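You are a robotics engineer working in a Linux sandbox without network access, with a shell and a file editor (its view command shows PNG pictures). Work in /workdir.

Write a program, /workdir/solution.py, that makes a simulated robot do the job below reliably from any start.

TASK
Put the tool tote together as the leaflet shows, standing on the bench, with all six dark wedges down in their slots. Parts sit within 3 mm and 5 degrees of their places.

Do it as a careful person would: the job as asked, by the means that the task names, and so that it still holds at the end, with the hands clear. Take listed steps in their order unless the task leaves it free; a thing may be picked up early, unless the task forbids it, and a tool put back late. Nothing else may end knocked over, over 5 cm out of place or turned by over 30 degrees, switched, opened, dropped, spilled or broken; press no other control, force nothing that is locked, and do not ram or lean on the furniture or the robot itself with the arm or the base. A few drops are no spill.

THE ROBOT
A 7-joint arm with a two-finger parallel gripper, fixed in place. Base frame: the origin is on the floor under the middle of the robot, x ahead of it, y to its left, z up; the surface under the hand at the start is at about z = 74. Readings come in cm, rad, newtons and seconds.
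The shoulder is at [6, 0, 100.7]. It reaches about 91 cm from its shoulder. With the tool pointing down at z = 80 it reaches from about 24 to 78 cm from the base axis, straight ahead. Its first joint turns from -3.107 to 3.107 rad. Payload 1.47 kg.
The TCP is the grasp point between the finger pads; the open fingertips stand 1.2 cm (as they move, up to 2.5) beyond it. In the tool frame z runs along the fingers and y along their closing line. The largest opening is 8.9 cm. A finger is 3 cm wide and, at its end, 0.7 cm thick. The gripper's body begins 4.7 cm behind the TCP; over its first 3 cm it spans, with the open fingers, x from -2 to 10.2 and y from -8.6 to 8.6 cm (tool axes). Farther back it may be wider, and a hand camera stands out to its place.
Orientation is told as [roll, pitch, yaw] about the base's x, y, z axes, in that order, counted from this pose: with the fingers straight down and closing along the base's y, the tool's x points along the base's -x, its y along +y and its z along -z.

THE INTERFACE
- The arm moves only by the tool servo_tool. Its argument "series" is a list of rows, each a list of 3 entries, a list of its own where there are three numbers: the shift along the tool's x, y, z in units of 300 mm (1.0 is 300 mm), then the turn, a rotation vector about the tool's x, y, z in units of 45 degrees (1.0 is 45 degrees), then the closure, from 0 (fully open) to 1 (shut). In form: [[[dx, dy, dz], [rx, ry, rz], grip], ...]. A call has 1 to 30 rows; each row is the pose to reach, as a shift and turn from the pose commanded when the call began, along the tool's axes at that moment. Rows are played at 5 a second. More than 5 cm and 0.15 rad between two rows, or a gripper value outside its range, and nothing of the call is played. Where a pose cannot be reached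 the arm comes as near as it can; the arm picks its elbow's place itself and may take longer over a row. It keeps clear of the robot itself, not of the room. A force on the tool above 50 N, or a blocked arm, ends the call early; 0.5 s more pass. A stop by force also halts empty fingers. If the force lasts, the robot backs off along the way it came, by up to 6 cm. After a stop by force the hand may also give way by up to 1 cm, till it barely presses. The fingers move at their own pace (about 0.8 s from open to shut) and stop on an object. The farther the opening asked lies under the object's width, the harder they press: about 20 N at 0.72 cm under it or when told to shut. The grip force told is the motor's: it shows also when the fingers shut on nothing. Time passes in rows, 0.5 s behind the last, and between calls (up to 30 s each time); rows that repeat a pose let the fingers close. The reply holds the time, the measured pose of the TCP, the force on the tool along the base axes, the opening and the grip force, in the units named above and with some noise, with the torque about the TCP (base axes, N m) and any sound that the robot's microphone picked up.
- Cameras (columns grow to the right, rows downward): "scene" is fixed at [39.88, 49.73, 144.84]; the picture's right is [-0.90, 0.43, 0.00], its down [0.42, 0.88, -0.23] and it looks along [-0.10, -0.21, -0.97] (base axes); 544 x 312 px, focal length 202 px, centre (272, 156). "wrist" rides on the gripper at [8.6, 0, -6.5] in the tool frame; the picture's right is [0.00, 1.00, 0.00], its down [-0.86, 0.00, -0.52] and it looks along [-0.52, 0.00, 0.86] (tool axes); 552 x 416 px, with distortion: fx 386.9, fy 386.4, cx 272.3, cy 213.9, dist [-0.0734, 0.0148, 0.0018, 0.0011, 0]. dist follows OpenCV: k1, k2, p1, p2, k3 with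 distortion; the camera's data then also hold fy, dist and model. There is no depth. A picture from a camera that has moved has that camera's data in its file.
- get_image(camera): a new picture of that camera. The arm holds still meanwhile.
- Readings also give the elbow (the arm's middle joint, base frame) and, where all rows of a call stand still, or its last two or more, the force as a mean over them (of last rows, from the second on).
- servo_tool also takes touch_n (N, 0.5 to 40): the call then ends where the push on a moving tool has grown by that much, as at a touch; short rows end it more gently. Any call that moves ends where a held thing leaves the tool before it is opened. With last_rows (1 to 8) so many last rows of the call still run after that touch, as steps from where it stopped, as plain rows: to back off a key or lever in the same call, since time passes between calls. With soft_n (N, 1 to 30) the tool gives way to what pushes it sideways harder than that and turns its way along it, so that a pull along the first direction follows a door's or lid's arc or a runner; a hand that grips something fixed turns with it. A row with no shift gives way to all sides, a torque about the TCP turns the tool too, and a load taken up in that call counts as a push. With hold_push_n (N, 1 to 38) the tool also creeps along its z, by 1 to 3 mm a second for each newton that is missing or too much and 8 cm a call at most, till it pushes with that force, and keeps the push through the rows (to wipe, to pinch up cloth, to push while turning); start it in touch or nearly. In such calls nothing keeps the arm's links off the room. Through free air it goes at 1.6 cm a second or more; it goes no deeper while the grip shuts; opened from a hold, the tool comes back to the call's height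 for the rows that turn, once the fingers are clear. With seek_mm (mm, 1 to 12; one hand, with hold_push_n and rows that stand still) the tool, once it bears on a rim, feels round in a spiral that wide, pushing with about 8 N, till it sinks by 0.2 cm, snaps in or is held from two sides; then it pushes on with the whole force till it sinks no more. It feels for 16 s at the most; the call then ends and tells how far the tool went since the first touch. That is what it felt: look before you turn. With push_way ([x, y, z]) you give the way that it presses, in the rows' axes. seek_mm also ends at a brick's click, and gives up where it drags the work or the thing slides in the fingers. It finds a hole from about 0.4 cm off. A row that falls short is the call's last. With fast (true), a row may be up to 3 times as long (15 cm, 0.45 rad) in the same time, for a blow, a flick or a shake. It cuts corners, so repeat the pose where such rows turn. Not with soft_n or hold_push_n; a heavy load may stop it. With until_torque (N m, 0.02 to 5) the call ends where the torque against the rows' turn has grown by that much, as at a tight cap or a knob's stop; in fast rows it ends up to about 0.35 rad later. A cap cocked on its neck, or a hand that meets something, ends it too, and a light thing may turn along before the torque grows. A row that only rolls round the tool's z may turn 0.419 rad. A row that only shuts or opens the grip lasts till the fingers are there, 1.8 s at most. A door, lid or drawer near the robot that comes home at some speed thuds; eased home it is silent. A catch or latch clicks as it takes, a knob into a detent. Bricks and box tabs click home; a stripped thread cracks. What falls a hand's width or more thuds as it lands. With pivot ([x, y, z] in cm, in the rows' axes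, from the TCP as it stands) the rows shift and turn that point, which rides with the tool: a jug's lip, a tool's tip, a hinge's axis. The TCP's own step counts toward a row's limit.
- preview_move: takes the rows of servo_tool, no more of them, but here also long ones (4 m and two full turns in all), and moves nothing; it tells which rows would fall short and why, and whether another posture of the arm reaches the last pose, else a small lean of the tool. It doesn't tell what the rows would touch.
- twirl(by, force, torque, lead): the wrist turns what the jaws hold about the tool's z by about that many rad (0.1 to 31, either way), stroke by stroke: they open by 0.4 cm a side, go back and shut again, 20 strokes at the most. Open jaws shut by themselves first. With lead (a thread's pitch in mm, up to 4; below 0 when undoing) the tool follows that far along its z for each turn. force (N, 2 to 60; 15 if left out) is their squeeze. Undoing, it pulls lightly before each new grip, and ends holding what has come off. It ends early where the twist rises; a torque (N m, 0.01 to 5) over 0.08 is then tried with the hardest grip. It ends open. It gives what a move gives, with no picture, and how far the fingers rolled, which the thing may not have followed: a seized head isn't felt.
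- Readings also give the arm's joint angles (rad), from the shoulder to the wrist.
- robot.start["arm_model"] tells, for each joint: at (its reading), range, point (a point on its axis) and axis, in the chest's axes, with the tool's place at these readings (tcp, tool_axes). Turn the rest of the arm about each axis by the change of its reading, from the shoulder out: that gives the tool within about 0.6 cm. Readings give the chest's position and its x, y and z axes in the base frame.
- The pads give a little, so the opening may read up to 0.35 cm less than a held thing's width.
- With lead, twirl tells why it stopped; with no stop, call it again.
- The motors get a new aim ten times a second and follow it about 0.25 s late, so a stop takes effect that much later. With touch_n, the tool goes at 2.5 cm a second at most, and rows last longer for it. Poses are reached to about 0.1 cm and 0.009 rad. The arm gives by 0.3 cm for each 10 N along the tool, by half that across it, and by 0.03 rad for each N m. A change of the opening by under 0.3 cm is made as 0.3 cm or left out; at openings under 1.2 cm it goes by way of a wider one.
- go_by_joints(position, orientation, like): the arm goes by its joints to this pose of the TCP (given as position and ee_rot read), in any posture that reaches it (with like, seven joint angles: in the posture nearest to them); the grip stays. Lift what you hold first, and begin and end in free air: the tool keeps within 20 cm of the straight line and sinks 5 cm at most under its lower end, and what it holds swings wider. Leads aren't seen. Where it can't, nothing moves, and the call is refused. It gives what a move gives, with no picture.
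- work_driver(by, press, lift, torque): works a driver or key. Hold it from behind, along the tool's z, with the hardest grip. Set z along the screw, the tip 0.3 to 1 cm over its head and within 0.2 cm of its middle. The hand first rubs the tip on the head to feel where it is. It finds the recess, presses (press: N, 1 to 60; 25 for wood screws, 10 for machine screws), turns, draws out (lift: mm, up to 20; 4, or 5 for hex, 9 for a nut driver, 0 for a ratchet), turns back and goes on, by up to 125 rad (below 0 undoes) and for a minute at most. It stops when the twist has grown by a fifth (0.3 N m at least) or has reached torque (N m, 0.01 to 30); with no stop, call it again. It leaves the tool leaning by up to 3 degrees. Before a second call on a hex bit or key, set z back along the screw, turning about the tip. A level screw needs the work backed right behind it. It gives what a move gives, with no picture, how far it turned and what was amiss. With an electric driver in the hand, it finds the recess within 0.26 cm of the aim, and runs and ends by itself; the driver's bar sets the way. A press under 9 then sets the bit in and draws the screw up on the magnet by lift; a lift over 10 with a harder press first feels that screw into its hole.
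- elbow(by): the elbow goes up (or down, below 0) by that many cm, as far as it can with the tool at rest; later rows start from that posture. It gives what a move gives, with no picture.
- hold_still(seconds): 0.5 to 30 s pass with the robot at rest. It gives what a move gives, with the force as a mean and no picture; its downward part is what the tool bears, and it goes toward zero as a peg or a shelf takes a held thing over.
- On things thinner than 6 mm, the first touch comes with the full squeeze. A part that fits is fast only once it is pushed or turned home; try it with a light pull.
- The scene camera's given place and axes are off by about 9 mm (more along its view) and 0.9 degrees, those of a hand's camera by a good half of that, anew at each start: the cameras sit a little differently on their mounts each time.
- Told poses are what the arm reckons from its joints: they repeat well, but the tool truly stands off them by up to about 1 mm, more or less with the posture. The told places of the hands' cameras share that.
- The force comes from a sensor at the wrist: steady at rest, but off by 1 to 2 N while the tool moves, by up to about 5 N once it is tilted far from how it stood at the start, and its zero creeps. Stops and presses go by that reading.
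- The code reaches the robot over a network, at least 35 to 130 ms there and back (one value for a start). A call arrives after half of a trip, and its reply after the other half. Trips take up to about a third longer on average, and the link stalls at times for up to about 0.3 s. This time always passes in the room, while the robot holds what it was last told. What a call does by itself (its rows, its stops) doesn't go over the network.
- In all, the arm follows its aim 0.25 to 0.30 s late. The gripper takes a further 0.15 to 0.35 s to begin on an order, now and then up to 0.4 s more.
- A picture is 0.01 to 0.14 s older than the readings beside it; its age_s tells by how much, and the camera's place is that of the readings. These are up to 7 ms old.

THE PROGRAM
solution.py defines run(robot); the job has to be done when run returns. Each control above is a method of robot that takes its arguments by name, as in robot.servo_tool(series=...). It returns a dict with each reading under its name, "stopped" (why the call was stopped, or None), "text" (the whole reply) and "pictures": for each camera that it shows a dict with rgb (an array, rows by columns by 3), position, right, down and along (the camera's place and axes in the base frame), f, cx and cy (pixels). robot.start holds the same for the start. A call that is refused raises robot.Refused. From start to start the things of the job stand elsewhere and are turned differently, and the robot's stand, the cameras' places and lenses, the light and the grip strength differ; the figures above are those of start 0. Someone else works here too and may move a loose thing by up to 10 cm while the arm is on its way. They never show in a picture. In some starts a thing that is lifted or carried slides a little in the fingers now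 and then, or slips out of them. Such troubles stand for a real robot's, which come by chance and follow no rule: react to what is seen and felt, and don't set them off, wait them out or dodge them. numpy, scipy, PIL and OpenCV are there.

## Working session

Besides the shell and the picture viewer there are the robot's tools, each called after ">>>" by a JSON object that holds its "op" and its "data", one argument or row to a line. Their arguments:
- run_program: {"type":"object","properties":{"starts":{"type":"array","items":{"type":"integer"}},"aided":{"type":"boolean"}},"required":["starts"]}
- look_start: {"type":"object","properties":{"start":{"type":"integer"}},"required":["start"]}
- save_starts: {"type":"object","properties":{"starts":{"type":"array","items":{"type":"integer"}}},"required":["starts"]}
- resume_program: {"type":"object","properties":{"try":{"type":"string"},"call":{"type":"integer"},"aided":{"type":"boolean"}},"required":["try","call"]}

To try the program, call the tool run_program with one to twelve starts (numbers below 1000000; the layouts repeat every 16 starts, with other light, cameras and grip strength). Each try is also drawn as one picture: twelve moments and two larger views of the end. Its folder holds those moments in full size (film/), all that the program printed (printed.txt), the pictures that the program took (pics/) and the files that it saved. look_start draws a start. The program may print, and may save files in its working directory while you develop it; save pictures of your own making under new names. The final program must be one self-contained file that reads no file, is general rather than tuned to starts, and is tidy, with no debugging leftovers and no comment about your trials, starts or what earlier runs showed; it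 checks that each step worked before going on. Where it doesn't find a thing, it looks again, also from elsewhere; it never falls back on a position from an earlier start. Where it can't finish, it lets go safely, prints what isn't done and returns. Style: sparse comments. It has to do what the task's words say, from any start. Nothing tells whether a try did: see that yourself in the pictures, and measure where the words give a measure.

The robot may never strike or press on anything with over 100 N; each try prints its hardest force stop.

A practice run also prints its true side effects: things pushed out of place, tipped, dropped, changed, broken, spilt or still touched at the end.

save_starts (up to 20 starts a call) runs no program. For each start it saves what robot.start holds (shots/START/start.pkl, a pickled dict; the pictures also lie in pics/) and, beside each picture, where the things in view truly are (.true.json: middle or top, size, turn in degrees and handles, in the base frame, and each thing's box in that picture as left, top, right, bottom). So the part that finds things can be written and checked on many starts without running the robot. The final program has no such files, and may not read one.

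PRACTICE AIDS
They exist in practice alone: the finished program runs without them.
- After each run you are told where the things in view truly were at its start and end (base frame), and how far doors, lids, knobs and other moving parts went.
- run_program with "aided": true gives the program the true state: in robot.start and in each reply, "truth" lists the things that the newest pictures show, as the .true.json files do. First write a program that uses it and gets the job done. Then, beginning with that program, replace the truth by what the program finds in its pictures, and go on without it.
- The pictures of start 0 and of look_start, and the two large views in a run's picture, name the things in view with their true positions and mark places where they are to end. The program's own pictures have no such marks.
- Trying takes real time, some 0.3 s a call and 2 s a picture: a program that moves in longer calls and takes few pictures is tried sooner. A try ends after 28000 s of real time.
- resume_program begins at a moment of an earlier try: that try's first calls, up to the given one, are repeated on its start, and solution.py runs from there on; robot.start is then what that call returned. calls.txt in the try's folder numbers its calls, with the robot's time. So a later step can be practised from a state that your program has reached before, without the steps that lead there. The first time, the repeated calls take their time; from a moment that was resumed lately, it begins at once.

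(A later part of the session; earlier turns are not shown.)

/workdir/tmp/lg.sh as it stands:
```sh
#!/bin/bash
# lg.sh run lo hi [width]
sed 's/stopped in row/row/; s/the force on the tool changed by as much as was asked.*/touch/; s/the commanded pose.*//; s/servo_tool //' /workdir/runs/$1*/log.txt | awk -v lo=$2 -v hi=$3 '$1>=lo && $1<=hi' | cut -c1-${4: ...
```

>>> {"op": "run_program", "data": {
  "starts": [268,269,270,271,272,273,274,275,276,277,278,279]
}}

```text
start 268: the program ran to its end; ended at 1575 s after 799 calls; force stops 0; side effects: none; picture: runs/031_start268/film.png
truly, at the start (base frame, cm): tote bottom middle [44.9, 37.1, 76.0], turned 123.0 degrees; tote end middle [25.6, 51.9, 82.2], turned -51.0 degrees; tote end middle [55.5, 13.3, 82.2], turned 125.0 degrees; grooved side middle [21.8, 54.9, 76.7], turned 45.0 degrees; grooved side middle [64.1, 10.9, 76.7], turned 43.0 degrees; tote divider middle [21.8, 64.0, 76.0], turned -135.0 degrees; tote divider middle [74.2, 2.4, 76.0], turned 180.0 degrees; handle bar middle [34.0, 30.9, 74.8], turned -52.0 degrees; tusk wedge middle [14.3, 38.6, 76.1], turned -133.0 degrees; tusk wedge middle [24.0, 17.5, 76.1], turned 175.0 degrees; tusk wedge middle [44.4, 15.3, 76.1], turned 126.0 degrees; tusk wedge middle [45.0, 1.4, 76.1], turned 143.0 degrees; tusk wedge middle [66.3, 19.5, 76.1], turned -77.0 degrees; tusk wedge middle [51.0, 0.6, 76.1], turned -144.0 degrees; key stand middle [29.1, 19.2, 75.4], turned -45.0 degrees
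truly, at the end (base frame, cm): tote bottom middle [45.1, 36.6, 76.0], turned 123.0 degrees; tote end middle [39.1, 45.7, 82.2], turned -57.0 degrees; grooved side middle [49.7, 39.8, 79.3], turned 123.0 degrees; grooved side middle [40.4, 33.6, 79.3], turned -57.0 degrees; tote divider middle [43.2, 39.5, 80.0], turned -146.0 degrees; tote divider middle [46.9, 33.8, 80.0], turned -146.0 degrees; handle bar middle [45.1, 36.7, 88.2], turned -57.0 degrees; tusk wedge middle [38.4, 46.8, 88.9], turned 124.0 degrees; tusk wedge middle [36.2, 45.4, 77.9], turned 123.0 degrees; tusk wedge middle [40.6, 48.2, 77.9], turned -57.0 degrees; leaflet middle [55.6, 58.6, 87.3], turned -37.0 degrees; key stand middle [29.1, 19.2, 75.4], turned -45.0 degrees
Trying again: the wedge slipped out.
Trying again: the side has slid in the fingers.
The tote is assembled.
seated 13 cpu 188

start 269: the program ran to its end; ended at 1573 s after 854 calls; force stops 0; side effects: none; picture: runs/031_start269/film.png
truly, at the start (base frame, cm): tote bottom middle [47.1, 32.6, 76.0], turned 134.0 degrees; tote end middle [32.1, 47.3, 82.2], turned -56.0 degrees; tote end middle [62.6, 21.7, 82.2], turned 123.0 degrees; grooved side middle [21.8, 59.8, 76.7], turned 64.0 degrees; grooved side middle [70.0, 18.3, 76.7], turned 42.0 degrees; tote divider middle [15.8, 40.7, 76.0], turned 134.0 degrees; tote divider middle [79.4, 11.5, 76.0], turned -8.0 degrees; handle bar middle [34.1, 24.2, 74.8], turned -45.0 degrees; tusk wedge middle [12.8, 37.0, 76.1], turned 73.0 degrees; tusk wedge middle [47.5, 10.7, 76.1], turned -26.0 degrees; tusk wedge middle [56.4, 11.4, 76.1], turned -75.0 degrees; tusk wedge middle [57.0, 35.0, 76.1], turned -83.0 degrees; tusk wedge middle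 [41.3, 26.5, 76.1], turned 30.0 degrees; tusk wedge middle [30.6, 35.5, 76.1], turned 113.0 degrees; key stand middle [29.1, 19.2, 75.4], turned -45.0 degrees
truly, at the end (base frame, cm): tote bottom middle [46.9, 32.7, 76.0], turned 134.0 degrees; tote end middle [39.4, 40.5, 82.2], turned -46.0 degrees; tote end middle [54.4, 24.9, 82.2], turned 134.0 degrees; grooved side middle [42.9, 28.8, 79.3], turned -46.0 degrees; grooved side middle [51.0, 36.6, 79.3], turned 134.0 degrees; tote divider middle [44.6, 35.1, 80.0], turned -136.0 degrees; tote divider middle [49.3, 30.2, 80.0], turned -136.0 degrees; handle bar middle [46.9, 32.7, 88.2], turned -46.0 degrees; tusk wedge middle [38.4, 41.4, 88.9], turned 135.0 degrees; tusk wedge middle [36.6, 39.6, 77.9], turned 134.0 degrees; tusk wedge middle [40.3, 43.2, 77.9], turned -46.0 degrees; leaflet middle [57.5, 55.9, 87.3], turned -48.0 degrees; key stand middle [29.1, 19.2, 75.4], turned -45.0 degrees
Trying again: the side has slid in the fingers.
Trying again: the handle bar slipped out.
The tote is assembled.
seated 13 cpu 215

start 270: the program ran to its end; ended at 1755 s after 952 calls; force stops 0; side effects: none; picture: runs/031_start270/film.png
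truly, at the start (base frame, cm): tote bottom middle [46.8, 26.7, 76.0], turned 136.0 degrees; tote end middle [38.6, 53.4, 82.2], turned -39.0 degrees; tote end middle [61.6, 11.8, 82.2], turned 126.0 degrees; grooved side middle [30.0, 54.0, 76.7], turned 51.0 degrees; grooved side middle [68.1, 7.3, 76.7], turned 30.0 degrees; tote divider middle [14.8, 42.5, 76.0], turned 100.0 degrees; tote divider middle [51.7, 6.8, 76.0], turned 137.0 degrees; handle bar middle [56.3, 34.6, 74.8], turned 133.0 degrees; tusk wedge middle [44.1, 9.3, 76.1], turned 178.0 degrees; tusk wedge middle [29.3, 39.6, 76.1], turned -73.0 degrees; tusk wedge middle [33.6, 25.7, 76.1], turned -41.0 degrees; tusk wedge middle [17.8, 27.2, 76.1], turned -49.0 degrees; tusk wedge middle [36.3, 19.3, 76.1], turned 169.0 degrees; tusk wedge middle [43.8, 16.8, 76.1], turned 41.0 degrees; key stand middle [32.7, 15.7, 75.4], turned -45.0 degrees
truly, at the end (base frame, cm): tote bottom middle [49.9, 23.6, 76.0], turned 135.0 degrees; tote end middle [42.2, 31.1, 82.2], turned -45.0 degrees; tote end middle [57.6, 15.9, 82.2], turned 135.0 degrees; grooved side middle [54.0, 27.4, 79.3], turned 135.0 degrees; grooved side middle [46.1, 19.4, 79.3], turned -45.0 degrees; tote divider middle [47.6, 25.9, 80.0], turned 45.0 degrees; tote divider middle [52.4, 21.1, 80.0], turned -135.0 degrees; handle bar middle [49.9, 23.5, 88.2], turned 136.0 degrees; tusk wedge middle [41.3, 32.0, 88.9], turned 135.0 degrees; tusk wedge middle [39.5, 30.2, 77.9], turned -45.0 degrees; tusk wedge middle [43.1, 34.0, 77.9], turned -45.0 degrees; leaflet middle [69.9, 41.1, 87.3], turned -46.0 degrees; key stand middle [32.7, 15.7, 75.4], turned -45.0 degrees
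Trying again: the handle bar slipped out.
Trying again: the fingers met something.
Trying again: the fingers met something.
The tote is assembled.
seated 13 cpu 237

start 271: the program ran to its end; ended at 1929 s after 1007 calls; force stops 0; side effects: tote rack was pushed out of place; picture: runs/031_start271/film.png
truly, at the start (base frame, cm): tote bottom middle [46.8, 38.0, 76.0], turned -43.0 degrees; tote end middle [32.9, 63.9, 82.2], turned -41.0 degrees; tote end middle [57.7, 23.8, 82.2], turned 136.0 degrees; grooved side middle [21.6, 59.4, 76.7], turned 46.0 degrees; grooved side middle [56.6, 12.3, 76.7], turned 59.0 degrees; tote divider middle [34.6, 78.3, 76.0], turned 177.0 degrees; tote divider middle [80.2, 24.8, 76.0], turned 65.0 degrees; handle bar middle [33.3, 33.8, 74.8], turned -47.0 degrees; tusk wedge middle [12.5, 36.4, 76.1], turned 162.0 degrees; tusk wedge middle [9.6, 52.5, 76.1], turned 51.0 degrees; tusk wedge middle [24.4, 56.6, 76.1], turned 16.0 degrees; tusk wedge middle [37.8, 54.0, 76.1], turned 4.0 degrees; tusk wedge middle [16.7, 44.3, 76.1], turned -128.0 degrees; tusk wedge middle [69.0, 9.0, 76.1], turned -97.0 degrees; key stand middle [29.1, 26.3, 75.4], turned -45.0 degrees
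truly, at the end (base frame, cm): tote bottom middle [44.6, 20.4, 76.0], turned -130.0 degrees; tote end middle [51.5, 28.7, 82.2], turned -130.0 degrees; tote end middle [37.6, 12.2, 82.2], turned 49.0 degrees; grooved side middle [48.9, 16.9, 79.3], turned 50.0 degrees; grooved side middle [40.3, 24.0, 79.3], turned -130.0 degrees; tote divider middle [46.8, 23.1, 80.0], turned 140.0 degrees; tote divider middle [42.4, 17.9, 80.0], turned 140.0 degrees; handle bar middle [28.6, 20.4, 74.8], turned 107.0 degrees; tusk wedge middle [54.4, 28.0, 77.9], turned 50.0 degrees; tusk wedge middle [9.6, 52.5, 76.1], turned 51.0 degrees; tusk wedge middle [50.4, 31.3, 77.9], turned -130.0 degrees; tusk wedge middle [16.7, 44.3, 76.1], turned -128.0 degrees; key stand middle [24.5, 23.7, 75.4], turned -73.0 degrees; leaflet middle [65.7, 54.0, 87.3], turned -45.0 degrees
Trying again: the side has slid in the fingers.
Trying again: the side does not enter.
Trying again: the side does not enter.
Trying again: the side does not enter.
Trying again: the handle bar cannot be moved.
Trying again: the handle bar cannot be moved.
Trying again: the handle bar cannot be moved.
Trying again: the handle bar cannot be moved.
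Trying again: the handle bar cannot be moved.
Trying again: the handle bar cannot be moved.
Trying again: the handle bar cannot be moved.
Trying again: the handle bar cannot be moved.
Trying again: the handle bar cannot be moved.
Trying again: the handle bar cannot be moved.
Trying again: the handle bar cannot be moved.
seated 10 cpu 511

start 272: the program ran to its end; ended at 1482 s after 812 calls; force stops 0; side effects: none; picture: runs/031_start272/film.png
truly, at the start (base frame, cm): tote bottom middle [51.6, 35.4, 76.0], turned -54.0 degrees; tote end middle [37.3, 60.6, 82.2], turned -43.0 degrees; tote end middle [72.5, 29.3, 82.2], turned 135.0 degrees; grooved side middle [30.4, 65.2, 76.7], turned 42.0 degrees; grooved side middle [68.6, 17.5, 76.7], turned 48.0 degrees; tote divider middle [53.5, 48.0, 76.0], turned 138.0 degrees; tote divider middle [74.7, 8.4, 76.0], turned -147.0 degrees; handle bar middle [42.4, 28.4, 74.8], turned -50.0 degrees; tusk wedge middle [40.2, 53.1, 76.1], turned -76.0 degrees; tusk wedge middle [23.3, 46.3, 76.1], turned 10.0 degrees; tusk wedge middle [25.9, 43.2, 76.1], turned -35.0 degrees; tusk wedge middle [54.0, 15.2, 76.1], turned 167.0 degrees; tusk wedge middle [30.5, 46.4, 76.1], turned -154.0 degrees; tusk wedge middle [57.3, 9.5, 76.1], turned 5.0 degrees
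truly, at the end (base frame, cm): tote bottom middle [51.1, 38.2, 76.0], turned -52.0 degrees; tote end middle [44.4, 46.7, 82.2], turned -52.0 degrees; tote end middle [57.7, 29.6, 82.2], turned 128.0 degrees; grooved side middle [46.7, 34.6, 79.3], turned -52.0 degrees; grooved side middle [55.6, 41.5, 79.3], turned 128.0 degrees; tote divider middle [49.1, 40.7, 80.0], turned 38.0 degrees; tote divider middle [53.3, 35.4, 80.0], turned -142.0 degrees; handle bar middle [51.1, 38.1, 88.2], turned -52.0 degrees; tusk wedge middle [41.6, 46.1, 77.9], turned 128.0 degrees; tusk wedge middle [43.6, 47.7, 88.9], turned -52.0 degrees; tusk wedge middle [45.7, 49.3, 77.9], turned 128.0 degrees; leaflet middle [64.6, 62.5, 87.3], turned -51.0 degrees; key stand middle [36.2, 26.3, 75.4], turned -45.0 degrees
Trying again: things have moved.
The tote is assembled.
seated 13 cpu 166

start 273: the program ran to its end; ended at 2357 s after 1238 calls; force stops 0; side effects: none; picture: runs/031_start273/film.png
truly, at the start (base frame, cm): tote bottom middle [55.5, 32.8, 76.0], turned -56.0 degrees; tote end middle [44.4, 55.4, 82.2], turned -46.0 degrees; tote end middle [78.9, 22.1, 82.2], turned 137.0 degrees; grooved side middle [38.9, 56.9, 76.7], turned 41.0 degrees; grooved side middle [76.1, 8.9, 76.7], turned 42.0 degrees; tote divider middle [32.5, 57.8, 76.0], turned 39.0 degrees; tote divider middle [85.7, 5.3, 76.0], turned 48.0 degrees; handle bar middle [72.9, 23.8, 74.8], turned -136.0 degrees; tusk wedge middle [66.1, 46.4, 76.1], turned 43.0 degrees; tusk wedge middle [33.5, 42.6, 76.1], turned -71.0 degrees; tusk wedge middle [53.1, 50.2, 76.1], turned 44.0 degrees; tusk wedge middle [29.6, 33.5, 76.1], turned -119.0 degrees; tusk wedge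 middle [67.6, 12.7, 76.1], turned 130.0 degrees; tusk wedge middle [65.6, 38.5, 76.1], turned -12.0 degrees; key stand middle [46.8, 22.8, 75.4], turned -45.0 degrees
truly, at the end (base frame, cm): tote bottom middle [57.1, 30.2, 76.0], turned -57.0 degrees; tote end middle [51.1, 39.3, 82.2], turned -57.0 degrees; tote end middle [63.1, 21.2, 82.2], turned 123.0 degrees; grooved side middle [61.9, 33.2, 79.3], turned 124.0 degrees; grooved side middle [52.5, 27.0, 79.3], turned -57.0 degrees; tote divider middle [55.3, 32.9, 80.0], turned 33.0 degrees; tote divider middle [59.0, 27.2, 80.0], turned -147.0 degrees; handle bar middle [57.1, 30.2, 88.2], turned -56.0 degrees; tusk wedge middle [48.3, 38.9, 77.9], turned -57.0 degrees; tusk wedge middle [50.4, 40.3, 88.9], turned -56.0 degrees; tusk wedge middle [52.6, 41.8, 77.9], turned 123.0 degrees; key stand middle [46.8, 22.8, 75.4], turned -45.0 degrees; leaflet middle [76.5, 57.7, 87.3], turned -48.0 degrees
Trying again: the side has slid in the fingers.
Trying again: the divider does not enter.
Trying again: the divider has slid in the fingers.
The tote is assembled.
seated 13 cpu 279

start 274: the program ran to its end; ended at 199 s after 76 calls; force stops 0; side effects: none; picture: runs/031_start274/film.png
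truly, at the start (base frame, cm): tote bottom middle [45.6, 49.3, 76.0], turned 129.0 degrees; tote end middle [31.6, 62.6, 82.2], turned -58.0 degrees; tote end middle [65.7, 28.5, 82.2], turned 149.0 degrees; grooved side middle [24.5, 71.0, 76.7], turned 46.0 degrees; grooved side middle [72.3, 22.2, 76.7], turned 60.0 degrees; tote divider middle [17.0, 49.8, 76.0], turned 161.0 degrees; tote divider middle [78.3, 4.9, 76.0], turned -125.0 degrees; handle bar middle [41.5, 34.1, 74.8], turned -31.0 degrees; tusk wedge middle [25.3, 64.6, 76.1], turned 127.0 degrees; tusk wedge middle [29.2, 47.3, 76.1], turned -89.0 degrees; tusk wedge middle [57.5, 33.2, 76.1], turned -151.0 degrees; tusk wedge middle [25.0, 54.5, 76.1], turned 25.0 degrees; tusk wedge middle [64.2, 39.0, 76.1], turned -61.0 degrees; tusk wedge middle [54.6, 16.5, 76.1], turned -71.0 degrees; key stand middle [32.7, 29.9, 75.4], turned -45.0 degrees
truly, at the end (base frame, cm): tote bottom middle [45.6, 49.3, 76.0], turned 129.0 degrees; tote end middle [31.6, 62.6, 82.2], turned -58.0 degrees; tote end middle [65.7, 28.5, 82.2], turned 149.0 degrees; grooved side middle [24.5, 71.0, 76.7], turned 46.0 degrees; grooved side middle [72.3, 22.2, 76.7], turned 60.0 degrees; tote divider middle [17.0, 49.8, 76.0], turned 161.0 degrees; tote divider middle [78.3, 4.9, 76.0], turned -125.0 degrees; handle bar middle [41.5, 34.1, 74.8], turned -31.0 degrees; tusk wedge middle [25.3, 64.6, 76.1], turned 127.0 degrees; tusk wedge middle [29.2, 47.3, 76.1], turned -89.0 degrees; tusk wedge middle [57.5, 33.2, 76.1], turned -151.0 degrees; tusk wedge middle [25.0, 54.5, 76.1], turned 25.0 degrees; tusk wedge middle [64.2, 39.0, 76.1], turned -61.0 degrees; tusk wedge middle [54.6, 16.5, 76.1], turned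 -71.0 degrees; key stand middle [32.7, 29.9, 75.4], turned -45.0 degrees; leaflet middle [70.5, 60.1, 87.3], turned -51.0 degrees
Stopped: the bottom is not to be seen.
483, in stand_clear
    self.free_hand()
    ~~~~~~~~~~~~~~^^
  File "solution.py", line 2567, in f
    o = old(self, *a, **k)
  File "solution.py", line 2429, in free_hand
    self.let_go()
    ~~~~~~~~~~~^^
  File "solution.py", line 1973, in let_go
    arm.set_opening(self.width + SPARE)
                    ~~~~~~~~~~~^~~~~~~
TypeError: unsupported operand type(s) for +: 'NoneType' and 'float'

seated 0 cpu 69

start 275: the program ran to its end; ended at 1708 s after 901 calls; force stops 0; side effects: none; picture: runs/031_start275/film.png
truly, at the start (base frame, cm): tote bottom middle [51.1, 37.4, 76.0], turned 141.0 degrees; tote end middle [33.2, 58.0, 82.2], turned -35.0 degrees; tote end middle [67.0, 22.7, 82.2], turned 121.0 degrees; grooved side middle [24.2, 63.6, 76.7], turned 40.0 degrees; grooved side middle [75.0, 18.4, 76.7], turned 62.0 degrees; tote divider middle [9.9, 45.3, 76.0], turned 137.0 degrees; tote divider middle [47.0, 27.3, 76.0], turned -42.0 degrees; handle bar middle [37.8, 25.2, 74.8], turned -46.0 degrees; tusk wedge middle [39.3, 51.6, 76.1], turned 106.0 degrees; tusk wedge middle [54.1, 12.5, 76.1], turned -50.0 degrees; tusk wedge middle [29.6, 40.3, 76.1], turned -92.0 degrees; tusk wedge middle [36.4, 48.2, 76.1], turned 16.0 degrees; tusk wedge middle [31.0, 45.6, 76.1], turned 69.0 degrees; tusk wedge middle [47.2, 8.9, 76.1], turned -70.0 degrees; key stand middle [32.7, 22.8, 75.4], turned -45.0 degrees
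truly, at the end (base frame, cm): tote bottom middle [50.5, 37.7, 76.0], turned 141.0 degrees; tote end middle [42.2, 44.5, 82.2], turned -39.0 degrees; tote end middle [58.9, 30.9, 82.2], turned 141.0 degrees; grooved side middle [47.0, 33.4, 79.3], turned -39.0 degrees; grooved side middle [54.1, 42.1, 79.3], turned 141.0 degrees; tote divider middle [47.9, 39.9, 80.0], turned 51.0 degrees; tote divider middle [53.2, 35.6, 80.0], turned 51.0 degrees; handle bar middle [50.6, 37.7, 88.2], turned -39.0 degrees; tusk wedge middle [42.8, 47.4, 77.9], turned 141.0 degrees; tusk wedge middle [39.5, 43.4, 77.9], turned -39.0 degrees; tusk wedge middle [41.1, 45.3, 88.9], turned 141.0 degrees; tusk wedge middle [60.0, 30.0, 88.9], turned -39.0 degrees; leaflet middle [62.9, 55.1, 87.3], turned -44.0 degrees; key stand middle [32.7, 22.8, 75.4], turned -45.0 degrees
Trying again: the side has slid in the fingers.
The tote is assembled.
seated 13 cpu 215

start 276: the program ran to its end; ended at 2203 s after 1153 calls; force stops 0; side effects: none; picture: runs/031_start276/film.png
truly, at the start (base frame, cm): tote bottom middle [43.8, 39.4, 76.0], turned -65.0 degrees; tote end middle [30.3, 53.0, 82.2], turned -47.0 degrees; tote end middle [67.0, 20.7, 82.2], turned 131.0 degrees; grooved side middle [25.3, 57.3, 76.7], turned 58.0 degrees; grooved side middle [74.0, 17.6, 76.7], turned 43.0 degrees; tote divider middle [9.0, 47.8, 76.0], turned 63.0 degrees; tote divider middle [55.0, 10.8, 76.0], turned -137.0 degrees; handle bar middle [28.1, 29.2, 74.8], turned 141.0 degrees; tusk wedge middle [13.1, 32.5, 76.1], turned 177.0 degrees; tusk wedge middle [17.6, 44.2, 76.1], turned 76.0 degrees; tusk wedge middle [30.7, 34.4, 76.1], turned 61.0 degrees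; tusk wedge middle [35.6, 29.7, 76.1], turned 93.0 degrees; tusk wedge middle [45.8, 19.4, 76.1], turned -152.0 degrees; tusk wedge middle [47.8, 0.9, 76.1], turned -156.0 degrees; key stand middle [29.1, 19.2, 75.4], turned -45.0 degrees
truly, at the end (base frame, cm): tote bottom middle [42.1, 40.7, 76.0], turned -58.0 degrees; tote end middle [36.4, 49.8, 82.2], turned -57.0 degrees; tote end middle [47.8, 31.5, 82.2], turned 122.0 degrees; grooved side middle [46.8, 43.8, 79.2], turned 122.0 degrees; grooved side middle [37.3, 37.7, 79.3], turned -58.0 degrees; tote divider middle [40.2, 43.6, 80.0], turned 34.0 degrees; tote divider middle [43.9, 37.9, 80.0], turned -146.0 degrees; handle bar middle [42.1, 40.7, 88.2], turned 122.0 degrees; tusk wedge middle [37.9, 52.3, 77.9], turned -57.0 degrees; tusk wedge middle [35.7, 50.9, 88.9], turned 123.0 degrees; leaflet middle [61.1, 57.5, 87.3], turned -38.0 degrees; key stand middle [29.1, 19.2, 75.4], turned -45.0 degrees
Trying again: the wedge slipped out.
Trying again: the divider does not enter.
Trying again: the divider has slid in the fingers.
Trying again: the tote has moved.
The tote is assembled.
seated 13 cpu 261

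start 277: the program ran to its end; ended at 1441 s after 800 calls; force stops 0; side effects: none; picture: runs/031_start277/film.png
truly, at the start (base frame, cm): tote bottom middle [46.0, 29.0, 76.0], turned -45.0 degrees; tote end middle [31.3, 47.1, 82.2], turned -57.0 degrees; tote end middle [62.0, 17.2, 82.2], turned 143.0 degrees; grooved side middle [22.0, 49.2, 76.7], turned 48.0 degrees; grooved side middle [74.8, 16.2, 76.7], turned 44.0 degrees; tote divider middle [17.9, 52.4, 76.0], turned 59.0 degrees; tote divider middle [63.0, -4.2, 76.0], turned 30.0 degrees; handle bar middle [37.3, 18.5, 74.8], turned -47.0 degrees; tusk wedge middle [31.0, 38.0, 76.1], turned 1.0 degrees; tusk wedge middle [45.9, 39.3, 76.1], turned 51.0 degrees; tusk wedge middle [58.4, 34.9, 76.1], turned 145.0 degrees; tusk wedge middle [15.4, 37.5, 76.1], turned 146.0 degrees; tusk wedge middle [45.9, 17.2, 76.1], turned 92.0 degrees; tusk wedge middle [54.2, 1.4, 76.1], turned -127.0 degrees; key stand middle [32.7, 15.7, 75.4], turned -45.0 degrees
truly, at the end (base frame, cm): tote bottom middle [45.7, 28.8, 76.0], turned -45.0 degrees; tote end middle [38.1, 36.5, 82.2], turned -45.0 degrees; tote end middle [53.3, 21.1, 82.2], turned 134.0 degrees; grooved side middle [41.7, 24.9, 79.3], turned -45.0 degrees; grooved side middle [49.6, 32.9, 79.2], turned 135.0 degrees; tote divider middle [43.3, 31.3, 80.0], turned 46.0 degrees; tote divider middle [48.1, 26.5, 80.0], turned 46.0 degrees; handle bar middle [45.7, 28.8, 88.2], turned -45.0 degrees; tusk wedge middle [35.3, 35.6, 77.9], turned 135.0 degrees; tusk wedge middle [39.1, 39.3, 77.9], turned -45.0 degrees; tusk wedge middle [37.2, 37.4, 88.9], turned 135.0 degrees; key stand middle [32.7, 15.7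, 75.4], turned -45.0 degrees; leaflet middle [63.3, 54.5, 87.3], turned -44.0 degrees
The tote is assembled.
seated 13 cpu 173

start 278: the program ran to its end; ended at 1607 s after 854 calls; force stops 0; side effects: none; picture: runs/031_start278/film.png
truly, at the start (base frame, cm): tote bottom middle [47.2, 5.7, 76.0], turned -91.0 degrees; tote end middle [55.4, 27.7, 82.2], turned -77.0 degrees; tote end middle [56.8, -15.5, 82.2], turned 96.0 degrees; grooved side middle [49.3, 35.7, 76.7], turned 1.0 degrees; grooved side middle [38.9, -29.5, 76.7], turned -9.0 degrees; tote divider middle [56.3, 3.4, 76.0], turned 82.0 degrees; tote divider middle [71.4, -31.3, 76.0], turned 35.0 degrees; handle bar middle [36.8, -0.7, 74.8], turned -90.0 degrees; tusk wedge middle [31.8, 33.1, 76.1], turned 127.0 degrees; tusk wedge middle [24.6, -2.7, 76.1], turned 43.0 degrees; tusk wedge middle [58.7, 12.5, 76.1], turned -35.0 degrees; tusk wedge middle [39.1, 24.6, 76.1], turned 142.0 degrees; tusk wedge middle [32.4, 27.1, 76.1], turned 64.0 degrees; tusk wedge middle [41.0, -15.1, 76.1], turned 135.0 degrees
truly, at the end (base frame, cm): tote bottom middle [47.0, 5.9, 76.0], turned -90.0 degrees; tote end middle [46.9, 16.7, 82.2], turned -90.0 degrees; tote end middle [47.0, -5.0, 82.2], turned 90.0 degrees; grooved side middle [52.6, 5.7, 79.3], turned 90.0 degrees; grooved side middle [41.4, 5.7, 79.3], turned -90.0 degrees; tote divider middle [47.0, 2.3, 80.0], turned 0.0 degrees; tote divider middle [46.9, 9.1, 80.0], turned 0.0 degrees; handle bar middle [47.0, 5.9, 88.2], turned 90.0 degrees; tusk wedge middle [46.9, 18.0, 88.9], turned 90.0 degrees; tusk wedge middle [49.5, 18.0, 77.9], turned -90.0 degrees; tusk wedge middle [44.3, 18.0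, 77.9], turned 90.0 degrees; leaflet middle [74.4, 13.3, 87.3], turned -91.0 degrees; key stand middle [29.2, 3.0, 75.4], turned -90.0 degrees
Trying again: things have moved.
The tote is assembled.
seated 13 cpu 179

start 279: the program ran to its end; ended at 2004 s after 1047 calls; force stops 0; side effects: none; picture: runs/031_start279/film.png
truly, at the start (base frame, cm): tote bottom middle [49.3, 42.3, 76.0], turned -49.0 degrees; tote end middle [24.8, 57.6, 82.2], turned -38.0 degrees; tote end middle [70.0, 31.8, 82.2], turned 139.0 degrees; grooved side middle [28.4, 69.8, 76.7], turned 44.0 degrees; grooved side middle [74.2, 26.5, 76.7], turned 57.0 degrees; tote divider middle [35.4, 43.4, 76.0], turned -40.0 degrees; tote divider middle [60.2, 17.7, 76.0], turned -69.0 degrees; handle bar middle [32.9, 31.8, 74.8], turned -46.0 degrees; tusk wedge middle [26.6, 44.2, 76.1], turned -58.0 degrees; tusk wedge middle [19.6, 44.8, 76.1], turned 128.0 degrees; tusk wedge middle [9.8, 57.5, 76.1], turned -118.0 degrees; tusk wedge middle [46.9, 30.6, 76.1], turned 16.0 degrees; tusk wedge middle [40.2, 33.4, 76.1], turned -48.0 degrees; tusk wedge middle [49.8, 15.6, 76.1], turned 12.0 degrees; key stand middle [29.1, 26.3, 75.4], turned -45.0 degrees
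truly, at the end (base frame, cm): tote bottom middle [49.5, 42.1, 76.0], turned -49.0 degrees; tote end middle [42.4, 50.3, 82.2], turned -49.0 degrees; grooved side middle [45.3, 38.4, 79.3], turned -49.0 degrees; grooved side middle [53.8, 45.7, 79.3], turned 131.0 degrees; tote divider middle [47.3, 44.6, 80.0], turned 41.0 degrees; tote divider middle [51.7, 39.5, 80.0], turned -139.0 degrees; handle bar middle [49.5, 42.1, 88.2], turned -49.0 degrees; tusk wedge middle [39.6, 49.6, 77.9], turned -49.0 degrees; tusk wedge middle [43.5, 53.0, 77.9], turned 131.0 degrees; tusk wedge middle [41.6, 51.3, 88.9], turned -50.0 degrees; leaflet middle [60.5, 58.3, 87.3], turned -45.0 degrees; key stand middle [29.1, 26.3, 75.4], turned -45.0 degrees
Trying again: the divider slipped out.
Trying again: the handle bar does not enter.
The tote is assembled.
seated 13 cpu 276
```

```bash
cd /workdir && ls runs/031_start274 | head -60 | tr '\n' ' ' && echo && bash tmp/lg.sh 031_start274 0 100 | head -60; cat src/45_lookout.py
```

```text
calls.txt film film.png log.txt pics printed.txt solution.py 
  76 TROUBLE the bottom is not to be seen
  76 Traceback (most recent call last):

# ---------------------------------------------------------------- finding things

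STOCK = {BOTTOM: 1, LEAFLET: 1, END: 2, SIDE: 2, STAND: 1, HANDLE: 1, DIVIDER: 2, WEDGE: 6}
# Spots to look at (ahead of the bottom and to its left), with the view's azimuth and slant.
FIRST_TOUR = [(12, -12, -0.8, 0.8), (12, -36, -1.0, 0.55), (-2, -40, -1.9, 0.1), (-10, -26, -2.4, 0.32),
              (0, 0, -1.9, 0.55), (-8, 0, 3.1, 0.1), (0, 0, 1.9, 0.55), (-12, 28, 2.4, 0.32), (0, 34, 1.6, 0.1),
              (10, 28, 1.0, 0.55), (10, 10, 0.8, 0.8)]
SECOND_TOUR = [(-22, 30, 2.4, 0.55), (-24, -5, 3.1, 0.32), (-14, -45, -1.9, 0.55), (5, -52, -1.2, 0.55)]
THIRD_TOUR = [(24, -30, -0.6, 0.55), (22, 0, 0.4, 0.32), (20, 25, 0.8, 0.55), (-5, 42, 1.6, 0.55), (0, 0, 2.4, 0.1)]

AT_REST = np.array([0.1, 0.1, 0.005, 0.0003, 0.0003, 0.02])
AS_A_WHOLE = np.array([0.3, 0.3, 0.03, 0.0007, 0.0007, 0.03])
IN_PLAY = np.array([0.02, 0.02, 0.002, 0.0002, 0.001, 0.003])
IN_HOLES = np.array([0.3, 0.001, 0.001, 0.0001, 0.0001, 0.0001])
GUIDED = np.array([0.008, 0.008, 0.1, 0.0003, 0.0003, 0.002])
IN_HAND = np.array([0.05, 0.02, 0.03, 0.003, 0.005, 0.003])
JUST_TAKEN = np.array([0.05, 0.02, 0.001, 0.003, 0.0001, 0.003])
SAGGED = np.array([0.001, 0.02, 1.5, 0.003, 0.0001, 0.003])
SWUNG = np.array([0.001, 0.02, 0.001, 0.003, 0.4, 0.003])
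KNOCKED = np.array([1.5, 0.02, 1.5, 0.003, 0.4, 0.003])
PAD_RADIUS = 2.1  # how far out the pads' friction acts against a turn


def levelled(T, z):
    return shift(*T[:2, 3], z) @ spin(heading(T[:3, 0]) * Z)


def between_pads(hold, before):
    """The new hold, freed of those changes that the pads do not allow."""
    off = hold @ inv(before)
    return shift(off[:3, 3] * [1, 0, 1]) @ spin(rotvec(off) * Y) @ before


def best_of(fits):
    return max(fits, key=lambda fit: fit.merit)


class Lookout(Bench):
    """Finds the things on the bench and keeps track of them."""
    tote_seen = held_seen = False

    def rough_bottom(self):
        view = View(self.arm.robot.get_image(camera='scene')['pictures']['scene'], Camera())
        grid = floor_grid((15, -60), (90, 80), 0.7)
        uv, framed = view.project(at_height(grid, self.level))
        near = np.abs(norm(grid - self.arm.shoulder[:2]) - 54) < 26
        view.camera.bench = bench_colour(sample(view.colour, uv)[framed & near])
        evidence = evidence_for(BOTTOM, [view], [], grid, self.level)
        T = template_peaks(BOTTOM, BOTTOM.rests[0], evidence, grid, near, 1)[0][1]
        return self.facing(shift(0, 0, self.level) @ T)

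    def facing(self, T):
        """The bottom's pose, turned so that x points away from the robot."""
        away = T[:2, 1] @ (T[:3, 3] - self.arm.shoulder)[:2] > 0
        return T @ spin((QUARTER if away else -QUARTER) * Z)

    def tour(self, frame, stops):
        return [view for u, v, azimuth, slant in stops
                for view in self.view(carry(frame, [u, v, 0]), 42, heading(frame[:, 0]) + azimuth, slant)]

    def find_bottom(self, frame, views):
        grid = carry(frame, at_height(floor_grid((-15, -30), (15, 30), 1.0), 0))
        colours = [sample(view.colour, uv)[framed] for view in views for uv, framed in [view.project(grid)]]
        self.arm.camera.bench = bench_colour(np.concatenate(colours))
        for fit in search(BOTTOM, views, [], frame[:3, 3], 35, BOTTOM.rests):
            bottom = Thing(BOTTOM, fit.T)
            self.arm.camera.offset = np.eye(4)
            rise = calibrate(self.arm.camera, [bottom], views, WIDE)
            if Fit([bottom], views, [], spans=(2, 2)).score > 0.55:
                self.level += rise
                return bottom
        self.arm.camera.offset = np.eye(4)

    def hunt(self, shape, views, find):
        """The pose of one more thing of this shape among the fits that find(views) gives, or None.

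        Doubtful finds get a closer look.
        """
        fits = []
        for k in range(4):
            fits = find(views) + [Fit([Thing(shape, fit.T)], views, [t for t in self.things if not t.lost], spans=NEAR)
                                  for fit in fits]
            top = max((fit.score for fit in fits), default=0)
            if top < (0.35 if k < 3 else 0.55 - 0.06 * self.unrest):
                return None
            fit = best_of(fit for fit in fits if fit.score > top - 0.08)
            if k == 3 or (fit.score > 0.72 and fit.count > 8 * shape.radius + 40):
                return fit.T
            middle, fits = carry(fit.T, shape.middle), [fit]
            views += self.view(middle, 22 if shape is WEDGE else 36,
                               heading(middle - self.arm.shoulder) + (1.6, -1.6, 0)[k], 0.2)

    def take_stock(self, frame, views, any_way_up):
        spot = carry(frame, (0, -5, 0))
        for shape, number in STOCK.items():
            rests = shape.rests if any_way_up else shape.rests[:1]
            while len(self.of(shape)) < number:
                T = leaflet_pose(views, frame) if shape is LEAFLET else self.hunt(
                    shape, views, lambda views: search(shape, views, self.things, spot, 62, rests))
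                if T is None:
                    break
                self.things.append(Thing(shape, T))
        return len(self.things) == sum(STOCK.values())

    def survey(self):
        arm, bottom, views = self.arm, None, []
        self.floor = 27
        arm.move(shift(0, 0, max(0, self.level + 33 - arm.T[2, 3])) @ arm.T, 2)
        for _ in range(3):
            frame = self.rough_bottom()
            outward = unit((frame[:3, 3] - arm.shoulder) * [1, 1, 0])
            arm.by_joints(shift(*(arm.shoulder + 42 * outward)[:2], self.level + 35)
                          @ spin((heading(outward) - 0.9) * Z) @ DOWN)
            self.set_outline(carry(frame, box(-14, 14, -30, 28, 0, 0)), frame[:, 0])
            views += self.tour(frame, FIRST_TOUR)
            bottom = self.find_bottom(frame, views)
            if bottom:
                break
        else:
            raise Trouble('the bottom is not to be seen')
        self.bottom, self.things = bottom, [bottom]
        frame = self.facing(bottom.T)
        for later, stops in enumerate(([], SECOND_TOUR, THIRD_TOUR)):
            views += self.tour(frame, stops)
            if self.take_stock(frame, views, later == 2):
                break
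        parts = [thing for thing in self.things if thing.shape is not LEAFLET]
        self.level += calibrate(arm.camera, parts, views, (4, 3, 2, 2))
        self.set_outline(self.corners(), frame[:, 0])
        self.floor = 0

    def corners(self):
        return np.concatenate([thing.corners for thing in self.things])

    def find_missing(self):
        frame, self.floor = self.facing(self.bottom.T), 18
        views = self.tour(frame, THIRD_TOUR + SECOND_TOUR[::-1] + FIRST_TOUR)
        self.take_stock(frame, views, False) or self.take_stock(frame, views, True)
        self.widen_fence(self.corners())
        self.floor = 0

    def tote(self):
        return [thing for thing in self.things if thing.seat or thing is self.bottom]

    def move_tote(self, move):
        for thing in self.tote():
            thing.T = rigid(move @ thing.T)

    def refit(self, things, views, close, far):
        """Fits things near where they were, and farther off if they are not seen there."""
        fit = Fit(things, views, self.things, close, spans=NEAR)
        if fit.score < 0.65 and fit.count > 8:
            wide = Fit(things, views, self.things, far, spans=WIDE)
            if wide.score > max(fit.score + 0.12, 0.5) and wide.total > 1.1 * fit.total:
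                return wide
        return fit

    def pads_frame(self, tool):
        """The middle of the pads' patch on the held thing, with y across the pads and z upward between them."""
        pad, closing = carry(tool, PAD), tool[:3, 1]
        depths = self.held.shape.distance(carry(inv(self.held.T), pad))
        up = unit(Z - closing[2] * closing)
        return pose(np.c_[np.cross(closing, up), closing, up], pad[depths <= max(0, depths.min())].mean(0))

    def track_held(self, view, just_taken=False):
        """Follows the held thing. Its weight may draw it down between the pads, and swing it if it is held off centre.

        A board is seen edge on, which tells little of its pitch: so it is taken to move in this way only.
        """
        thing, others = self.held, [other for other in self.things if other is not self.held]
        thing.T = view.tool @ self.first_hold
        pads = self.pads_frame(view.tool)
        lever = carry(inv(pads), thing.middle)[0]
        bite = carry(inv(pads), thing.corners)[:, 2].max() - carry(inv(pads) @ view.tool, PAD)[:, 2].min()
        swings = abs(lever) > 0.4
        pivot = pads @ shift(-PAD_RADIUS ** 2 / lever * X) if swings else pads

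        def fitted(spread, about, spans, move=np.eye(4)):
            return Fit([Thing(thing.shape, about @ move @ inv(about) @ thing.T)], [view], others, spread, about, spans)

        def slid(sag, spans):
            move = spin(sag / carry(inv(pivot), thing.middle)[0] * Y) if swings else shift(-sag * Z)
            return fitted(np.maximum(SWUNG if swings else SAGGED, 0 if edge_on else IN_HAND), pivot, spans, move)

        edge_on = thing.shape in (SIDE, DIVIDER) and self.width < 2
        if edge_on:
            fit = first = fitted(JUST_TAKEN, pads, NEAR) if just_taken else slid(0, NEAR)
        else:
            fit = first = fitted(IN_HAND, pads, NEAR)
        if fit.score < 0.85 and not just_taken:
            sunk = [slid(sag, WIDE[3:]) for sag in np.arange(0, min(bite, 3.6) + abs(lever) / 2, 0.45)]
            fit = best_of([fit] + [other for other in sunk if other.score > 0.5 and other.merit > 1.2 * fit.merit
                                   and carry(other.T, thing.shape.middle)[2] < thing.middle[2] - 0.1])
        if fit.score < (0.55 if thing.shape is not WEDGE else 0 if fit is first else 0.75):
            knocked = [fitted(KNOCKED, pads, WIDE[2:], shift(-sag * Z) @ spin(turn * Y))
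                       for sag in np.arange(0, min(bite, 3.6), 1.2) for turn in (0, -0.25, 0.25)]
            fit = best_of([fit] + [other for other in knocked if other.score > 0.66 and other.merit > 1.3 * fit.merit])
        if thing.shape is HANDLE:
            fit = lengthwise(fit, [view], others)
        self.held_seen = fit.score > 0.3 - 0.1 * self.unrest or fit.count < 60 or thing.shape is WEDGE
        if fit.score > 0.35:
            self.hold = inv(view.tool) @ fit.T
            if just_taken or fit is not first or thing.shape.apart(fit.T, thing.T) > 0.25:
                self.first_hold = between_pads(self.hold, self.first_hold)
        thing.T = view.tool @ self.hold

    def lean_ends(self, angle):
        for end in self.tote():
            if end.shape is END:
                upright = levelled(end.T, self.bottom.T[2, 3])
                end.T = spin_about(upright[:3, 3], angle * self.bottom.T[:3, 1]) @ upright

    def track_tote(self, views):
        """Follows the tote as a whole, then each part in its play. The bar can make the ends lean."""
        bottom, fits = self.bottom, {}
        self.move_tote(levelled(bottom.T, self.level) @ inv(bottom.T))
        for lean in (0, 0.022, -0.022, 0.045, -0.045) if len(self.tote()) > 10 else (0,):
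            self.lean_ends(lean)
            fits[lean] = self.refit(self.tote(), views, AS_A_WHOLE, ON_BENCH)
            if fits[0].score > 0.75 or fits[0].count < 50:
                break
        lean = max(fits, key=lambda lean: fits[lean].merit)
        fit = fits[lean]
        self.lean_ends(lean)
        self.tote_seen = fit.count > 50 and fit.score > 0.45
        if self.tote_seen:
            self.move_tote(fit.move)
            for thing in self.tote():
                fit = Fit([thing], views, self.things, IN_PLAY, thing.T, (4, 3, 2, 2))
                if fit.count > 25 and fit.score > 0.5:
                    thing.T = fit.T
        elif fit.count > 55 and fit.score < (0.35 if fit.count > 150 else 0.15):
            bottom.lost = True

    def review(self, views):
        """Brings all that the pictures show up to date."""
        self.track_tote(views)
        for thing in self.things:
            if thing not in [self.held, *self.tote()] and thing.shape is not LEAFLET and not thing.lost:
                at_rest = abs(thing.corners[:, 2].min() - self.level) < 0.5 and any(
                    np.abs((rest @ twin)[2, :3] - thing.T[2, :3]).max() < 0.02
                    for rest in thing.shape.rests for twin in thing.shape.twins)
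                fit = self.refit([thing], views, *((AT_REST, ON_BENCH) if at_rest else (ANYHOW / 5, ANYHOW)))
                if thing.shape is HANDLE:
                    fit = lengthwise(fit, views, self.things)
                if fit.count > 15 and fit.score > 0.6:
                    thing.T = fit.T
                elif fit.count > 25 + 3 * thing.shape.radius and fit.score < 0.3:
                    thing.lost = True

    def look(self, just_taken=False):
        view = self.arm.picture()
        if self.held:
            self.track_held(view, just_taken)
        self.review([view])
        return view

    def tote_candidates(self, spot, radius, views):
        """Fits of the tote as far as it is built, standing within radius of a spot."""
        bottom, tote = self.bottom, self.tote()
        others = [other for other in self.things if other not in tote and not other.lost]
        body = Solid(np.concatenate([carry(inv(bottom.T) @ part.T, part.shape.blocks) for part in tote]))
        body.twins = BOTTOM.twins[:1]
        grid = floor_grid(spot[:2] - radius - 20, spot[:2] + radius + 20, 0.5)
        shapes = {part.shape for part in tote} - {SIDE, HANDLE}
        woods = [evidence_for(shape, views, others, grid, self.level) for shape in shapes]
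        peaks = template_peaks(body, np.eye(4), lambda z: np.minimum(1, sum(wood(z) for wood in woods)), grid,
                               norm(grid - spot[:2]) < radius, 4)
        moves = [max((shift(self.level * Z) @ T @ twin @ inv(bottom.T) for twin in BOTTOM.twins), key=np.trace)
                 for _, T in peaks]
        return [Fit([Thing(part.shape, move @ part.T) for part in tote], views, others, spans=WIDE[:4] + WIDE)
                for move in moves]

    def candidates(self, shape, guesses, spot, radius, views):
        """Fits of the shape at some guessed poses, on the bench round a spot, and failing these, anywhere near it."""
        if shape is BOTTOM:
            return self.tote_candidates(spot, radius, views)
        others = [other for other in self.things if not other.lost]

        def fitted(poses, spans=WIDE):
            fits = (Fit([Thing(shape, T)], views, others, ANYHOW, shift(carry(T, shape.middle)), spans) for T in poses)
            return [fit for fit in fits if fit.count > 20 and carry(fit.T, shape.hull)[:, 2].min() > self.level - 0.3
                    and all(overlap(shape, fit.T, other) < 0.25 for other in others)]

        fits = search(shape, views, others, spot, radius, shape.rests) + fitted(guesses)
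        if radius < 30 and all(fit.score < 0.75 for fit in fits):
            poses = tumbled_poses(shape, views, others, spot, min(radius, 18))
            flips = [spin_about(shape.middle, np.pi * axis) for axis in (X, Y, Z) if len(shape.twins) < 4]
            fits += fitted(poses + [T @ flip for T in poses[:1] for flip in flips])
        for _ in range(3):  # in the shade colours mislead, so doubtful fits are also sought by their edges alone
            best = sorted(fits, key=lambda fit: -fit.score)[:3]
            if best and 0.35 < best[0].score < 0.65:
                fits += fitted([fit.T @ shift(self.dice.normal(0, 0.3, 3))
                                @ spin_about(shape.middle, self.dice.normal(0, 0.5 / shape.radius, 3))
                                for fit in best * 4], NEAR)
        return fits

    def find_tote_from_above(self):
        """With something in the hand, only a look from higher up is to be had."""
        self.rise(self.arm.T[2, 3] + 12)
        view = self.look()
        if not self.tote_seen:
            fit = best_of(self.tote_candidates(self.bottom.middle, 15, [view]))
            if fit.score > 0.55 and fit.count > 80:
                self.move_tote(fit.T @ inv(self.bottom.T))

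    def find_again(self, thing, guesses):
        """Looks for a lost thing in ever wider circles. Returns the pictures."""
        spot, views = np.r_[thing.middle[:2], self.level], []
        azimuth, frame = heading(spot - self.arm.shoulder), self.facing(self.bottom.T)
        guesses, self.floor = [T for T in [thing.T, *guesses] if norm(T[:3, 3] - spot) < 30], 18
        try:
            for radius, turns in ((15, (1.5, -1.5, 0)), (28, (2.4, -2.4, 0.7)), (70, ())):
                for turn in turns:
                    views += self.view(spot + 2 * Z, 34 if radius < 20 else 44, azimuth + turn, 0.45)
                if not turns:
                    views += self.tour(frame, FIRST_TOUR + SECOND_TOUR)
                find = functools.partial(self.candidates, thing.shape, guesses, spot, radius)
                T = self.hunt(thing.shape, views, find)
                if T is not None:
                    break
            else:
                raise Trouble(f'a {thing.shape.name} is not to be seen')
        finally:
            self.floor = 0
        if thing is self.bottom:
            self.move_tote(T @ inv(thing.T))
        else:
            thing.T = T
        thing.lost = False
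        self.widen_fence(thing.corners)
        return views
```

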